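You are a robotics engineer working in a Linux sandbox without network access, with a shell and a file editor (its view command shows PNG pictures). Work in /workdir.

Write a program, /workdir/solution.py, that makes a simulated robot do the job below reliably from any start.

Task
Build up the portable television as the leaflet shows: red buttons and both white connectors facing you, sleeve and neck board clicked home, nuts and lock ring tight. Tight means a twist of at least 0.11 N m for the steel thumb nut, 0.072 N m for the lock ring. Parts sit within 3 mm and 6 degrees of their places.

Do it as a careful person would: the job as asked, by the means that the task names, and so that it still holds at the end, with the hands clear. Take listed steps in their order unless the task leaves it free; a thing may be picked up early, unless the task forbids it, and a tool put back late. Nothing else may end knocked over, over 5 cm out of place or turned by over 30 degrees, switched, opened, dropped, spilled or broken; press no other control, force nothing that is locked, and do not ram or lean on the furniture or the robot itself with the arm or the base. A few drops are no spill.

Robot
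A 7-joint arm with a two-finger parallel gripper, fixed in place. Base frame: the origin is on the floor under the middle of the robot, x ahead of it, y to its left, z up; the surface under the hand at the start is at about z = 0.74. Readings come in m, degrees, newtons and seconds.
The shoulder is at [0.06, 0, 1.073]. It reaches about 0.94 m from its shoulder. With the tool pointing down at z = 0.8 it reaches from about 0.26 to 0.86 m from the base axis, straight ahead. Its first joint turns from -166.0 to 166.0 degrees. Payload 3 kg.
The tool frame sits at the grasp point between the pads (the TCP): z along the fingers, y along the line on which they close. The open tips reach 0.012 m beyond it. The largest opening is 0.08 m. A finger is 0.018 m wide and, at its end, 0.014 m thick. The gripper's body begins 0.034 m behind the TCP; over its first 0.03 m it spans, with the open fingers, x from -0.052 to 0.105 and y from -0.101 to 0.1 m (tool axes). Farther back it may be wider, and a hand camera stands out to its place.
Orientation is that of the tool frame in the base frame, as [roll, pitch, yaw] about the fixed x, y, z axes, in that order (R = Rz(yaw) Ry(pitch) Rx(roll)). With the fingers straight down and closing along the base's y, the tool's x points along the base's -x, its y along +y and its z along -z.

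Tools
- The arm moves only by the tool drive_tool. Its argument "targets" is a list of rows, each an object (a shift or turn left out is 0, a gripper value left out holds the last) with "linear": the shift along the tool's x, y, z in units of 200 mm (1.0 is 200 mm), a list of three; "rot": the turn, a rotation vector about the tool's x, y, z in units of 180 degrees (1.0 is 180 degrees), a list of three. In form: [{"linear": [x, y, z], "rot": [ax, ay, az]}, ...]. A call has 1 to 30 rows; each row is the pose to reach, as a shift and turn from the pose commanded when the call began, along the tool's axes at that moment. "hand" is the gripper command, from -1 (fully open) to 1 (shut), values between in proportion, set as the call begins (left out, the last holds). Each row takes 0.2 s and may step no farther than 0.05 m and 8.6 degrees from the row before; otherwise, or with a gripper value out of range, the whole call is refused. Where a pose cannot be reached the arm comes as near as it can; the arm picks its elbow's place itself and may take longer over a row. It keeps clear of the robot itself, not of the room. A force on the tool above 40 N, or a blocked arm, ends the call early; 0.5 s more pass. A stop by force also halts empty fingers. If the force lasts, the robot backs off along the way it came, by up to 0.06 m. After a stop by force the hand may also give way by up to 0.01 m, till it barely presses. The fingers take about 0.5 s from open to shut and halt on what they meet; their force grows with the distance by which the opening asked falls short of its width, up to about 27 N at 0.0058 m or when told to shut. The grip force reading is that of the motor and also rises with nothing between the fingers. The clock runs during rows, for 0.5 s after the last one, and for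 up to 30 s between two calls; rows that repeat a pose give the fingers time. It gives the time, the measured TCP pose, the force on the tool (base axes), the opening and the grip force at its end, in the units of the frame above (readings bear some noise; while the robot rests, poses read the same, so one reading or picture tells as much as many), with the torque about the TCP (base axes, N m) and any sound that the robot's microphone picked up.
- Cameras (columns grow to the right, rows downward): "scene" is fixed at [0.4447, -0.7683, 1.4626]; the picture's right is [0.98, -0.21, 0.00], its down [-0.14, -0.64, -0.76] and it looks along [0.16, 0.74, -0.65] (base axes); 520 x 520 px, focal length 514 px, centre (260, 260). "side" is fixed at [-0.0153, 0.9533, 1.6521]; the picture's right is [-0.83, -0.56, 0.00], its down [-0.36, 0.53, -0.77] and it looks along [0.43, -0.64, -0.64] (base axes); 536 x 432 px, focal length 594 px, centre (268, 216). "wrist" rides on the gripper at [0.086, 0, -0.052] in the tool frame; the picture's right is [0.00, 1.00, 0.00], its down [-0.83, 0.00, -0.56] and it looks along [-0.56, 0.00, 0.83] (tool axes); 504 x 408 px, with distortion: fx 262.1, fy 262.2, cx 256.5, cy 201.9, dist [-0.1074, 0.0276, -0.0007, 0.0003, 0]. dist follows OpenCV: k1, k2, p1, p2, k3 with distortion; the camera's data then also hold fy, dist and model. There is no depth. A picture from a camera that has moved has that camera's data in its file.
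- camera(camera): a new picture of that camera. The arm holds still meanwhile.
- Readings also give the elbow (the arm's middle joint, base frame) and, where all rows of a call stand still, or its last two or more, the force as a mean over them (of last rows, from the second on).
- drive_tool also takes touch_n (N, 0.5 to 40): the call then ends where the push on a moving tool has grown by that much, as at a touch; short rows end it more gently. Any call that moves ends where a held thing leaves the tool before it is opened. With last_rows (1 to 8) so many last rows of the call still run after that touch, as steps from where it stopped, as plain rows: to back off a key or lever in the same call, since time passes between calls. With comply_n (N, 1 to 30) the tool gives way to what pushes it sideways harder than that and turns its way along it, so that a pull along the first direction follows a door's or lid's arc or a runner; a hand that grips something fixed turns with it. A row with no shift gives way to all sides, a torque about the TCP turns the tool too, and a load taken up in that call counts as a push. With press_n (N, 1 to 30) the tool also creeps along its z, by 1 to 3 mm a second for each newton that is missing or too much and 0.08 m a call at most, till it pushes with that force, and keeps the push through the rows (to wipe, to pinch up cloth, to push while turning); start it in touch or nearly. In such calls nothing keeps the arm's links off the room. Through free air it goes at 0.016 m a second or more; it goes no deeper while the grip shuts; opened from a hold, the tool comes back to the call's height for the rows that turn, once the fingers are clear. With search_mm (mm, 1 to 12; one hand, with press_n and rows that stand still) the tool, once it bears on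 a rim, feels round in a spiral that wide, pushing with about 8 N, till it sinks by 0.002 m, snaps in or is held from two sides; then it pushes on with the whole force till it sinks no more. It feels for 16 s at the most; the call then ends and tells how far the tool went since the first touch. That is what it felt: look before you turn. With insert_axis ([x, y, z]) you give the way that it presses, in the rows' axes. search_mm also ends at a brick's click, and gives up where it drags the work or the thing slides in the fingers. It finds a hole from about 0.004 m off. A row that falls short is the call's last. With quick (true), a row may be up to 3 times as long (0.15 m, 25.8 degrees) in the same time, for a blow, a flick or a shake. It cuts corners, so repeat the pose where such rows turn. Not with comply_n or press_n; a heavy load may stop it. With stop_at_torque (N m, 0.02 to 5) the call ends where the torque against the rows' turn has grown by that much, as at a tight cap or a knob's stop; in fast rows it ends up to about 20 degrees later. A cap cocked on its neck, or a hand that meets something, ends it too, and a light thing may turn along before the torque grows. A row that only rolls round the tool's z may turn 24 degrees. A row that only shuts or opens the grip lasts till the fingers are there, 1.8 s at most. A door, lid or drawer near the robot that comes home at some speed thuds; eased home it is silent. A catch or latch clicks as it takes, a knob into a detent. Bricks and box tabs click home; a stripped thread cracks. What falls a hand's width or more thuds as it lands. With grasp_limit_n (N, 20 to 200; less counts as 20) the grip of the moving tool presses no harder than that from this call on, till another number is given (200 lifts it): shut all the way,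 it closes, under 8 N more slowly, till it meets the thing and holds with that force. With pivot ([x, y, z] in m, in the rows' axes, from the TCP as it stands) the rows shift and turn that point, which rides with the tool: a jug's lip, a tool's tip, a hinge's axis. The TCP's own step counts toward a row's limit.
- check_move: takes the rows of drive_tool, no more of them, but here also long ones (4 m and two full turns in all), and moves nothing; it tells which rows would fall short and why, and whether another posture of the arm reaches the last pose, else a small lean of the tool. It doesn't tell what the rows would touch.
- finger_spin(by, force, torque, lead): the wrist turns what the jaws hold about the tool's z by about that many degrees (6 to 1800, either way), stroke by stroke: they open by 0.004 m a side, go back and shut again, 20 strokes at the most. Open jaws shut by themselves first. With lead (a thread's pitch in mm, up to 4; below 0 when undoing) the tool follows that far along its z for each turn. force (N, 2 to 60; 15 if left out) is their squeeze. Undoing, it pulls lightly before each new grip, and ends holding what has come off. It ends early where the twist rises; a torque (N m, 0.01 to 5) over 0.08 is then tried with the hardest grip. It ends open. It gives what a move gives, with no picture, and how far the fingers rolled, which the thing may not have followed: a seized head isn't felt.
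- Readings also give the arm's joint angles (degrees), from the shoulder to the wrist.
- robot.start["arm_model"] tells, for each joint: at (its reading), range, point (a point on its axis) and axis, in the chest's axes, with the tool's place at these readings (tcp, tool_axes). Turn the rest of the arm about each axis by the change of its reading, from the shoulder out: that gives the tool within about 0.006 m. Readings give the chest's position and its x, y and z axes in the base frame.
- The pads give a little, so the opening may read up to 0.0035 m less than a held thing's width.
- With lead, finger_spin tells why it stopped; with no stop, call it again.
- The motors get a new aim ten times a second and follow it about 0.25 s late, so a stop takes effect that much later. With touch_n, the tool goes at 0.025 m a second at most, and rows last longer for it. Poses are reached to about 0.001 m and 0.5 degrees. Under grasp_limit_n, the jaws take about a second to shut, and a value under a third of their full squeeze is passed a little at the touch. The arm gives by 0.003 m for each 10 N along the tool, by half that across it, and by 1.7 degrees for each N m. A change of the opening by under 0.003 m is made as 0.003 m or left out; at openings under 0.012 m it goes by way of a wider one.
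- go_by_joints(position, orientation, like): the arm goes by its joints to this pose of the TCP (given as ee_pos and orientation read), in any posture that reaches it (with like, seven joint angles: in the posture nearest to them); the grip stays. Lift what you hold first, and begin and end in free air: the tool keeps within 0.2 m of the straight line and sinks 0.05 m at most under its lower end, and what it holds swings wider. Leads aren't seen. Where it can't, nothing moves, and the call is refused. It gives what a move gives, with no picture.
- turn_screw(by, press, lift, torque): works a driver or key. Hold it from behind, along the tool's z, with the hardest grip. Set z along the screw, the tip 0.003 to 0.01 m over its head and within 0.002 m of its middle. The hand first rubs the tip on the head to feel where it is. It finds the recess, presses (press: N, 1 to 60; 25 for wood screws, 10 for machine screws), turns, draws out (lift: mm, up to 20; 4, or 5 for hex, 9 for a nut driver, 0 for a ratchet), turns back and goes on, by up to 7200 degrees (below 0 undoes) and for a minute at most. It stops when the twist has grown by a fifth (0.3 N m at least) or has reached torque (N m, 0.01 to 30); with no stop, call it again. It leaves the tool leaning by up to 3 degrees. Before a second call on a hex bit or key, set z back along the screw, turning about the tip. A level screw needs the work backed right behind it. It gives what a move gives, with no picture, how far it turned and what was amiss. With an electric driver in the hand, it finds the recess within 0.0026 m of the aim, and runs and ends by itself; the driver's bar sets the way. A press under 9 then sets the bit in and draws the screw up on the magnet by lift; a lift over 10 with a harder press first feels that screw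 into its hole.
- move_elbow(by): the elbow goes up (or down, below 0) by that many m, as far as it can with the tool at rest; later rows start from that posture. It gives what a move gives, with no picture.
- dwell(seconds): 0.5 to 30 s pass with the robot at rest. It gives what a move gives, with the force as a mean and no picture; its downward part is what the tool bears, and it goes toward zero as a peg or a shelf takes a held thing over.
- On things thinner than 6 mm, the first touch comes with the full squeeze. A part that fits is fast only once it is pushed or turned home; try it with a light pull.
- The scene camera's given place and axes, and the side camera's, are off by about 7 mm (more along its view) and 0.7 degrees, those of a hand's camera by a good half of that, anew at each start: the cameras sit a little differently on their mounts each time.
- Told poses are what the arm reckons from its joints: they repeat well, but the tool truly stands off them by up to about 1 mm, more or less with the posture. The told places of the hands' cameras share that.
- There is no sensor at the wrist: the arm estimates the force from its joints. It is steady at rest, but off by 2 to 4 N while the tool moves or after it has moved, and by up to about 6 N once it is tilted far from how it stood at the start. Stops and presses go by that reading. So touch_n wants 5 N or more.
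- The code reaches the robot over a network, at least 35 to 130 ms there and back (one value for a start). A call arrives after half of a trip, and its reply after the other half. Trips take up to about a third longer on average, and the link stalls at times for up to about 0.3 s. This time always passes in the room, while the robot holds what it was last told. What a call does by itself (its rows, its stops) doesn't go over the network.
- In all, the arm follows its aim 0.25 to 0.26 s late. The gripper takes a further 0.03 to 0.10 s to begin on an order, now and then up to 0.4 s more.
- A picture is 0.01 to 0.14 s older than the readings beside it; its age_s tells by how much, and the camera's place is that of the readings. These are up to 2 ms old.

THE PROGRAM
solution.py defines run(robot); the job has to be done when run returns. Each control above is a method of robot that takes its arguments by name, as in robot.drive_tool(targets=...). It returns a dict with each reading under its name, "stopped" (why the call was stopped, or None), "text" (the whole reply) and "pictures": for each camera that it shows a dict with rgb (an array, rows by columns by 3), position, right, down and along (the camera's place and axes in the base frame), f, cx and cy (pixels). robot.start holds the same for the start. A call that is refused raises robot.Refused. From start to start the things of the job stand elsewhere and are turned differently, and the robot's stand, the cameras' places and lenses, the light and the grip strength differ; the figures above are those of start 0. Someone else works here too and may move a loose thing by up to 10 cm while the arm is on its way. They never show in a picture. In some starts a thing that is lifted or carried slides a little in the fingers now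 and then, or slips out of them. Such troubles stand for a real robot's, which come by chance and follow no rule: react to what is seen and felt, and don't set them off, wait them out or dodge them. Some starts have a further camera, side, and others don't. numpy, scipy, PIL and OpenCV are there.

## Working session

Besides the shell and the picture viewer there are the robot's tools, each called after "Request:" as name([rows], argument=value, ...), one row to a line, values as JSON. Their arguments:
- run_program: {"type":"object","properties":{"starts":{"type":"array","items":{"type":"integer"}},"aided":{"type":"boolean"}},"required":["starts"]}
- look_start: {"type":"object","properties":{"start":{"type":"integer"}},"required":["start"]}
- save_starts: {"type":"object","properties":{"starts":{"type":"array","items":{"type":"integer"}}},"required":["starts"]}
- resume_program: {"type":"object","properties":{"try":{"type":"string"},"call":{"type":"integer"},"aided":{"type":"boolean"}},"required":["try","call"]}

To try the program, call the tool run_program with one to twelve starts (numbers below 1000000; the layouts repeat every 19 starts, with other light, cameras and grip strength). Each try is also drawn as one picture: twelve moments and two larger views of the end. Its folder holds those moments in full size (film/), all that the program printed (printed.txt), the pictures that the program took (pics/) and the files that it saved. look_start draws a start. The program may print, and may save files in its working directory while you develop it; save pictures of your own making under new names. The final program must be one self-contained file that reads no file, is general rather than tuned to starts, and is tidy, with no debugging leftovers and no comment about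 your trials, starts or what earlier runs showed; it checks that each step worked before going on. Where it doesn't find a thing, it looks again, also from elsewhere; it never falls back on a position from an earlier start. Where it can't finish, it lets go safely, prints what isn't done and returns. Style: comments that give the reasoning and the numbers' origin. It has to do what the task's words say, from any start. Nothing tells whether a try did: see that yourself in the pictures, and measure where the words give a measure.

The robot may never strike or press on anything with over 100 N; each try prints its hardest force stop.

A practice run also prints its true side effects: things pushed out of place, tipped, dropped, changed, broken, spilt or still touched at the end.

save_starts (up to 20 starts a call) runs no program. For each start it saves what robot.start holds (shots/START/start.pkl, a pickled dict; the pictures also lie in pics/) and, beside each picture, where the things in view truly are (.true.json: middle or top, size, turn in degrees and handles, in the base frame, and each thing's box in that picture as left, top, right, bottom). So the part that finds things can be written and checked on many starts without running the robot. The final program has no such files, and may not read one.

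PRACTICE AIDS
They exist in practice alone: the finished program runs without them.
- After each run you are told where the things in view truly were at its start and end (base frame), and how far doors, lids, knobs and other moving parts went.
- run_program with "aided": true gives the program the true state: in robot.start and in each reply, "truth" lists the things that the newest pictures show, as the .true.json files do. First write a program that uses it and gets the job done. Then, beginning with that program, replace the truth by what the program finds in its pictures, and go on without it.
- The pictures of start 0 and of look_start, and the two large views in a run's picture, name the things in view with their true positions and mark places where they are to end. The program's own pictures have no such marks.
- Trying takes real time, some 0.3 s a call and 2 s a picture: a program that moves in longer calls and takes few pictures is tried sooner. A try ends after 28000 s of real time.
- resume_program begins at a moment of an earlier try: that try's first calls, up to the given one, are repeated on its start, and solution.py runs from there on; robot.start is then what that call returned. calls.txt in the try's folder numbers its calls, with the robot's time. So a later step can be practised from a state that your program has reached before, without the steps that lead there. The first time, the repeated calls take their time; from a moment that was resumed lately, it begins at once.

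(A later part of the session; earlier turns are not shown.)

Request:
run_program(starts=[20,21,26,28], aided=true)

```text
start 20: the program ran to its end; ended at 1179 s after 660 calls; force stops 0; side effects: none; picture: runs/061_start20/film.png
truly, at the start (base frame, m): oval speaker middle [0.622, 0.203, 0.754], turned -97.0 degrees; button board middle [0.711, -0.27, 0.768], turned -90.0 degrees; degaussing loop middle [0.704, 0.383, 0.744], turned 26.0 degrees; deflection yoke middle [0.909, 0.214, 0.766], turned 61.0 degrees; yoke clamp middle [0.779, -0.422, 0.745], turned 89.0 degrees; purity ring middle [0.636, -0.311, 0.761], turned -90.0 degrees; purity ring middle [0.555, -0.24, 0.761], turned -90.0 degrees; four-pole ring middle [0.555, -0.38, 0.761], turned -90.0 degrees; four-pole ring middle [0.635, -0.24, 0.761], turned -90.0 degrees; six-pole ring middle [0.555, -0.31, 0.761], turned -90.0 degrees; six-pole ring middle [0.635, -0.38, 0.761], turned -90.0 degrees; steel thumb nut middle [0.842, 0.038, 0.748], turned 18.0 degrees; steel thumb nut middle [0.798, -0.081, 0.748], turned -121.0 degrees; magnet sleeve middle [0.774, -0.166, 0.755], turned -46.0 degrees; lock ring middle [0.421, -0.447, 0.745], turned -99.0 degrees; neck board middle [0.79, 0.154, 0.751], turned 25.0 degrees
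truly, at the end (base frame, m): oval speaker middle [0.626, -0.126, 0.766], turned -90.0 degrees; button board middle [0.711, -0.27, 0.768], turned -90.0 degrees; degaussing loop middle [0.704, 0.383, 0.744], turned 26.0 degrees; deflection yoke middle [0.626, 0.02, 0.888], turned -91.0 degrees; yoke clamp middle [0.625, 0.017, 0.907], turned -89.0 degrees; purity ring middle [0.625, 0.02, 0.92], turned -90.0 degrees; purity ring middle [0.625, 0.02, 0.922], turned -90.0 degrees; four-pole ring middle [0.626, 0.02, 0.928], turned -90.0 degrees; four-pole ring middle [0.626, 0.02, 0.925], turned -90.0 degrees; six-pole ring middle [0.625, 0.02, 0.933], turned -90.0 degrees; six-pole ring middle [0.625, 0.02, 0.931], turned -90.0 degrees; steel thumb nut middle [0.575, -0.125, 0.762], turned 15.0 degrees; steel thumb nut middle [0.675, -0.125, 0.762], turned -55.0 degrees; magnet sleeve middle [0.625, 0.02, 0.929], turned 44.0 degrees; lock ring middle [0.625, 0.02, 0.94], turned -6.0 degrees; neck board middle [0.79, 0.154, 0.751], turned 25.0 degrees
end 1178 s, 70 pictures

start 21: the program ran to its end; ended at 1300 s after 740 calls; force stops 0; side effects: none; picture: runs/061_start21/film.png
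truly, at the start (base frame, m): oval speaker middle [0.934, 0.037, 0.754], turned -17.0 degrees; button board middle [0.711, -0.37, 0.768], turned -90.0 degrees; degaussing loop middle [0.533, 0.208, 0.744], turned -56.0 degrees; deflection yoke middle [0.76, 0.195, 0.766], turned 46.0 degrees; yoke clamp middle [0.786, -0.418, 0.745], turned 41.0 degrees; purity ring middle [0.635, -0.41, 0.761], turned -90.0 degrees; purity ring middle [0.555, -0.34, 0.761], turned -90.0 degrees; four-pole ring middle [0.555, -0.48, 0.761], turned -90.0 degrees; four-pole ring middle [0.635, -0.34, 0.761], turned -90.0 degrees; six-pole ring middle [0.555, -0.41, 0.761], turned -90.0 degrees; six-pole ring middle [0.635, -0.48, 0.761], turned -90.0 degrees; steel thumb nut middle [0.745, 0.112, 0.748], turned -80.0 degrees; steel thumb nut middle [0.785, -0.218, 0.748], turned 165.0 degrees; magnet sleeve middle [0.465, -0.341, 0.755], turned -4.0 degrees; lock ring middle [0.675, -0.539, 0.745], turned 105.0 degrees; neck board middle [0.816, -0.023, 0.751], turned 44.0 degrees
truly, at the end (base frame, m): oval speaker middle [0.627, -0.224, 0.766], turned -90.0 degrees; button board middle [0.711, -0.37, 0.768], turned -90.0 degrees; degaussing loop middle [0.533, 0.208, 0.744], turned -56.0 degrees; deflection yoke middle [0.626, -0.079, 0.888], turned -90.0 degrees; yoke clamp middle [0.626, -0.083, 0.907], turned -90.0 degrees; purity ring middle [0.625, -0.079, 0.922], turned -91.0 degrees; purity ring middle [0.626, -0.079, 0.92], turned -91.0 degrees; four-pole ring middle [0.625, -0.079, 0.928], turned -90.0 degrees; four-pole ring middle [0.626, -0.079, 0.925], turned -90.0 degrees; six-pole ring middle [0.625, -0.079, 0.931], turned -90.0 degrees; six-pole ring middle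 [0.625, -0.079, 0.933], turned -90.0 degrees; steel thumb nut middle [0.576, -0.224, 0.762], turned -56.0 degrees; steel thumb nut middle [0.676, -0.224, 0.762], turned -129.0 degrees; magnet sleeve middle [0.626, -0.079, 0.929], turned 102.0 degrees; lock ring middle [0.626, -0.079, 0.94], turned 45.0 degrees; neck board middle [0.816, -0.023, 0.751], turned 44.0 degrees
end 1299 s, 86 pictures

start 26: the program ran to its end; ended at 1110 s after 638 calls; force stops 0; side effects: none; picture: runs/061_start26/film.png
truly, at the start (base frame, m): oval speaker middle [0.764, 0.184, 0.754], turned -84.0 degrees; button board middle [0.711, -0.27, 0.768], turned -90.0 degrees; degaussing loop middle [0.548, 0.351, 0.744], turned 70.0 degrees; deflection yoke middle [0.799, 0.334, 0.766], turned -66.0 degrees; yoke clamp middle [0.709, -0.449, 0.745], turned 168.0 degrees; purity ring middle [0.635, -0.31, 0.761], turned -90.0 degrees; purity ring middle [0.555, -0.24, 0.761], turned -90.0 degrees; four-pole ring middle [0.555, -0.38, 0.761], turned -90.0 degrees; four-pole ring middle [0.635, -0.24, 0.761], turned -90.0 degrees; six-pole ring middle [0.555, -0.31, 0.761], turned -90.0 degrees; six-pole ring middle [0.635, -0.38, 0.761], turned -90.0 degrees; steel thumb nut middle [0.479, -0.222, 0.748], turned -128.0 degrees; steel thumb nut middle [0.418, -0.013, 0.748], turned 149.0 degrees; magnet sleeve middle [0.765, -0.319, 0.755], turned 20.0 degrees; lock ring middle [0.356, -0.273, 0.745], turned 162.0 degrees; neck board middle [0.885, 0.165, 0.751], turned -60.0 degrees
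truly, at the end (base frame, m): oval speaker middle [0.625, -0.124, 0.766], turned -90.0 degrees; button board middle [0.711, -0.27, 0.768], turned -90.0 degrees; degaussing loop middle [0.548, 0.351, 0.744], turned 70.0 degrees; deflection yoke middle [0.626, 0.02, 0.888], turned -90.0 degrees; yoke clamp middle [0.626, 0.016, 0.907], turned -90.0 degrees; purity ring middle [0.625, 0.02, 0.92], turned -90.0 degrees; purity ring middle [0.625, 0.02, 0.922], turned -90.0 degrees; four-pole ring middle [0.625, 0.02, 0.925], turned -90.0 degrees; four-pole ring middle [0.625, 0.02, 0.928], turned -90.0 degrees; six-pole ring middle [0.625, 0.02, 0.933], turned -90.0 degrees; six-pole ring middle [0.625, 0.02, 0.931], turned -90.0 degrees; steel thumb nut middle [0.675, -0.125, 0.762], turned -53.0 degrees; steel thumb nut middle [0.575, -0.125, 0.762], turned -166.0 degrees; magnet sleeve middle [0.625, 0.02, 0.929], turned 126.0 degrees; lock ring middle [0.625, 0.02, 0.94], turned -124.0 degrees; neck board middle [0.885, 0.165, 0.751], turned -60.0 degrees
end 1110 s, 70 pictures

start 28: the program ran to its end; ended at 1511 s after 851 calls; force stops 0; side effects: none; picture: runs/061_start28/film.png
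truly, at the start (base frame, m): oval speaker middle [0.939, 0.078, 0.754], turned 168.0 degrees; button board middle [0.711, -0.37, 0.768], turned -90.0 degrees; degaussing loop middle [0.577, 0.163, 0.744], turned 79.0 degrees; deflection yoke middle [0.748, 0.255, 0.766], turned -90.0 degrees; yoke clamp middle [0.615, -0.545, 0.745], turned 90.0 degrees; purity ring middle [0.635, -0.41, 0.761], turned -90.0 degrees; purity ring middle [0.555, -0.34, 0.761], turned -90.0 degrees; four-pole ring middle [0.555, -0.48, 0.761], turned -90.0 degrees; four-pole ring middle [0.635, -0.34, 0.761], turned -90.0 degrees; six-pole ring middle [0.555, -0.41, 0.761], turned -90.0 degrees; six-pole ring middle [0.635, -0.48, 0.761], turned -90.0 degrees; steel thumb nut middle [0.766, -0.29, 0.748], turned -111.0 degrees; steel thumb nut middle [0.769, -0.356, 0.748], turned -6.0 degrees; magnet sleeve middle [0.792, -0.429, 0.755], turned -93.0 degrees; lock ring middle [0.752, -0.543, 0.745], turned -83.0 degrees; neck board middle [0.834, 0.032, 0.751], turned 139.0 degrees
truly, at the end (base frame, m): oval speaker middle [0.626, -0.223, 0.766], turned 89.0 degrees; button board middle [0.711, -0.37, 0.768], turned -90.0 degrees; degaussing loop middle [0.577, 0.163, 0.744], turned 79.0 degrees; deflection yoke middle [0.628, -0.079, 0.888], turned -93.0 degrees; yoke clamp middle [0.629, -0.083, 0.907], turned -91.0 degrees; purity ring middle [0.628, -0.078, 0.92], turned -91.0 degrees; purity ring middle [0.628, -0.078, 0.922], turned -91.0 degrees; four-pole ring middle [0.628, -0.078, 0.925], turned -91.0 degrees; four-pole ring middle [0.628, -0.078, 0.928], turned -91.0 degrees; six-pole ring middle [0.628, -0.078, 0.933], turned -91.0 degrees; six-pole ring middle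 [0.628, -0.078, 0.931], turned -91.0 degrees; steel thumb nut middle [0.676, -0.224, 0.762], turned -58.0 degrees; steel thumb nut middle [0.576, -0.222, 0.762], turned 68.0 degrees; magnet sleeve middle [0.628, -0.078, 0.929], turned -168.0 degrees; lock ring middle [0.628, -0.078, 0.94], turned -108.0 degrees; neck board middle [0.834, 0.032, 0.751], turned 139.0 degrees
end 1511 s, 115 pictures
```

```bash
cd /workdir; for d in runs/061*; do echo == $d; grep -E "SPIN|RETRY|!!|crack" $d/log.txt | grep -v "'by': 30," | sed -e "s/'torque: \[[^]]*\]', //" -e "s/the twist at the wrist //" -e "s/'force': 30, //" | cut -c1-260; done
```

```text
== runs/061_start20
[164 p19 263s] SPIN {'by': 85.0, 'torque': 0.22} ['fingers rolled: 85.0']
[167 p19 278s] SPIN {'by': 85.0, 'torque': 0.22} ['fingers rolled: 22.0', 'stopped: rose to the torque asked for']
[170 p19 287s] SPIN {'by': 85.0, 'torque': 0.22} ['fingers rolled: 85.0']
[173 p19 306s] SPIN {'by': 85.0, 'torque': 0.22} ['fingers rolled: 85.0']
[176 p19 320s] SPIN {'by': 85.0, 'torque': 0.165} ['fingers rolled: 2.0', 'stopped: rose to the torque asked for']
[201 p25 380s] RETRY thumb nut [(0.11, True, 0.0), (0.13, True, -1.0), (0.16, True, 0.0), (0.19, True, 0.0)] 
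[301 p27 522s] SPIN {'by': 85.0, 'torque': 0.22} ['fingers rolled: 85.0']
[304 p27 541s] SPIN {'by': 85.0, 'torque': 0.22} ['fingers rolled: 85.0']
[307 p27 558s] SPIN {'by': 85.0, 'torque': 0.22} ['fingers rolled: 59.0', 'stopped: rose to the torque asked for']
[310 p27 583s] SPIN {'by': 85.0, 'torque': 0.22} ['fingers rolled: 85.0']
[313 p27 596s] SPIN {'by': 85.0, 'torque': 0.165} ['fingers rolled: 2.0', 'stopped: rose to the torque asked for']
[338 p33 656s] RETRY thumb nut [(0.11, True, 0.0), (0.13, True, 0.0), (0.16, True, 0.0), (0.19, True, 0.0)] 
[628 p64 1084s] SPIN {'by': 85.0, 'torque': 0.18} ['fingers rolled: 85.0']
[631 p64 1100s] SPIN {'by': 85.0, 'torque': 0.18} ['fingers rolled: 42.0', 'stopped: rose to the torque asked for']
[634 p64 1114s] SPIN {'by': 85.0, 'torque': 0.18} ['fingers rolled: 1.0', 'stopped: rose to the torque asked for']
[659 p70 1177s] RETRY lock ring [(0.072, True, 6.0), (0.1, True, 7.0), (0.13, True, 8.0), (0.16, True, 8.0)] [-90.0, -90.0, -90.0, -90.0, -90.0, -90.0]
== runs/061_start21
[177 p20 287s] SPIN {'by': 85.0, 'torque': 0.22} ['fingers rolled: 85.0']
[180 p20 302s] SPIN {'by': 85.0, 'torque': 0.22} ['fingers rolled: 22.0', 'stopped: rose to the torque asked for']
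[183 p20 320s] SPIN {'by': 85.0, 'torque': 0.22} ['fingers rolled: 85.0']
[186 p20 338s] SPIN {'by': 85.0, 'torque': 0.22} ['fingers rolled: 85.0']
[189 p20 352s] SPIN {'by': 85.0, 'torque': 0.165} ['fingers rolled: 2.0', 'stopped: rose to the torque asked for']
[214 p26 412s] RETRY thumb nut [(0.11, True, 0.0), (0.13, True, -3.0), (0.16, True, -2.0), (0.19, True, -2.0)] 
[316 p28 557s] SPIN {'by': 85.0, 'torque': 0.22} ['fingers rolled: 85.0']
[319 p28 574s] SPIN {'by': 85.0, 'torque': 0.22} ['fingers rolled: 38.0', 'stopped: rose to the torque asked for']
[322 p28 586s] SPIN {'by': 85.0, 'torque': 0.22} ['fingers rolled: 1.0', 'stopped: rose to the torque asked for']
[347 p34 647s] RETRY thumb nut [(0.11, True, 0.0), (0.13, True, 0.0), (0.16, True, 0.0), (0.19, True, 0.0)] 
[359 p35 665s]  !! mount it slipped from the fingers
[708 p80 1204s] SPIN {'by': 85.0, 'torque': 0.18} ['fingers rolled: 85.0']
[711 p80 1221s] SPIN {'by': 85.0, 'torque': 0.18} ['fingers rolled: 42.0', 'stopped: rose to the torque asked for']
[714 p80 1234s] SPIN {'by': 85.0, 'torque': 0.18} ['fingers rolled: 1.0', 'stopped: rose to the torque asked for']
[739 p86 1298s] RETRY lock ring [(0.072, True, 6.0), (0.1, True, 8.0), (0.13, True, 9.0), (0.16, True, 9.0)] [-91.0, -91.0, -90.0, -90.0, -90.0, -90.0]
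== runs/061_start26
[162 p19 253s] SPIN {'by': 85.0, 'torque': 0.22} ['fingers rolled: 85.0']
[165 p19 270s] SPIN {'by': 85.0, 'torque': 0.22} ['fingers rolled: 85.0']
[168 p19 284s] SPIN {'by': 85.0, 'torque': 0.22} ['fingers rolled: 2.0', 'stopped: rose to the torque asked for']
[171 p19 296s] SPIN {'by': 85.0, 'torque': 0.22} ['fingers rolled: 2.0', 'stopped: rose to the torque asked for']
[196 p25 356s] RETRY thumb nut [(0.11, True, 0.0), (0.13, True, 0.0), (0.16, True, 0.0), (0.19, True, 0.0)] 
[295 p27 504s] SPIN {'by': 85.0, 'torque': 0.22} ['fingers rolled: 85.0']
[298 p27 518s] SPIN {'by': 85.0, 'torque': 0.22} ['fingers rolled: 22.0', 'stopped: rose to the torque asked for']
[301 p27 535s] SPIN {'by': 85.0, 'torque': 0.22} ['fingers rolled: 85.0']
[304 p27 552s] SPIN {'by': 85.0, 'torque': 0.22} ['fingers rolled: 59.0', 'stopped: rose to the torque asked for']
[329 p33 611s] RETRY thumb nut [(0.11, True, -1.0), (0.13, True, -1.0), (0.16, True, -1.0), (0.19, True, -1.0)] 
[606 p64 1019s] SPIN {'by': 85.0, 'torque': 0.18} ['fingers rolled: 85.0']
[609 p64 1035s] SPIN {'by': 85.0, 'torque': 0.18} ['fingers rolled: 42.0', 'stopped: rose to the torque asked for']
[612 p64 1048s] SPIN {'by': 85.0, 'torque': 0.18} ['fingers rolled: 2.0', 'stopped: rose to the torque asked for']
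[637 p70 1109s] RETRY lock ring [(0.072, True, 5.0), (0.1, True, 7.0), (0.13, True, 7.0), (0.16, True, 7.0)] [-90.0, -90.0, -90.0, -90.0, -90.0, -90.0]
== runs/061_start28
[183 p21 280s] SPIN {'by': 85.0, 'torque': 0.22} ['fingers rolled: 60.0']
[186 p21 293s] SPIN {'by': 85.0, 'torque': 0.22} ['fingers rolled: 18.0', 'stopped: rose to the torque asked for']
[189 p21 310s] SPIN {'by': 85.0, 'torque': 0.22} ['fingers rolled: 85.0']
[192 p21 320s] SPIN {'by': 85.0, 'torque': 0.22} ['fingers rolled: 85.0']
[195 p21 334s] SPIN {'by': 85.0, 'torque': 0.165} ['fingers rolled: 22.0', 'stopped: rose to the torque asked for']
[220 p27 397s] RETRY thumb nut [(0.11, True, 0.0), (0.13, True, 1.0), (0.16, True, 1.0), (0.19, True, 1.0)] 
[319 p29 529s] SPIN {'by': 85.0, 'torque': 0.22} ['fingers rolled: 85.0']
[322 p29 547s] SPIN {'by': 85.0, 'torque': 0.22} ['fingers rolled: 85.0']
[325 p29 556s] SPIN {'by': 85.0, 'torque': 0.22} ['fingers rolled: 85.0']
[325 p29 556s]  !! mount the arm met something
[381 p43 665s] SPIN {'by': 85.0, 'torque': 0.22} ['fingers rolled: 85.0']
[384 p43 675s] SPIN {'by': 85.0, 'torque': 0.22} ['fingers rolled: 85.0']
[387 p43 684s] SPIN {'by': 85.0, 'torque': 0.22} ['fingers rolled: 85.0']
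[387 p43 684s]  !! mount the arm met something
[443 p57 797s] SPIN {'by': 85.0, 'torque': 0.22} ['fingers rolled: 41.0', 'stopped: rose to the torque asked for']
[446 p57 806s] SPIN {'by': 85.0, 'torque': 0.22} ['fingers rolled: 85.0']
[449 p57 823s] SPIN {'by': 85.0, 'torque': 0.22} ['fingers rolled: 85.0']
[452 p57 842s] SPIN {'by': 85.0, 'torque': 0.22} ['fingers rolled: 85.0']
[455 p57 855s] SPIN {'by': 85.0, 'torque': 0.165} ['fingers rolled: 2.0', 'stopped: rose to the torque asked for']
[480 p63 911s] RETRY thumb nut [(0.11, True, 0.0), (0.13, True, 0.0), (0.16, True, 0.0), (0.19, True, 0.0)] 
[486 p64 919s]  !! mount it is not where it was
[819 p109 1420s] SPIN {'by': 85.0, 'torque': 0.18} ['fingers rolled: 85.0']
[822 p109 1436s] SPIN {'by': 85.0, 'torque': 0.18} ['fingers rolled: 41.0', 'stopped: rose to the torque asked for']
[825 p109 1449s] SPIN {'by': 85.0, 'torque': 0.18} ['fingers rolled: 1.0', 'stopped: rose to the torque asked for']
[850 p115 1510s] RETRY lock ring [(0.072, True, 3.0), (0.1, True, 5.0), (0.13, True, 6.0), (0.16, True, 7.0)] [-91.0, -91.0, -91.0, -91.0, -91.0, -91.0]
```

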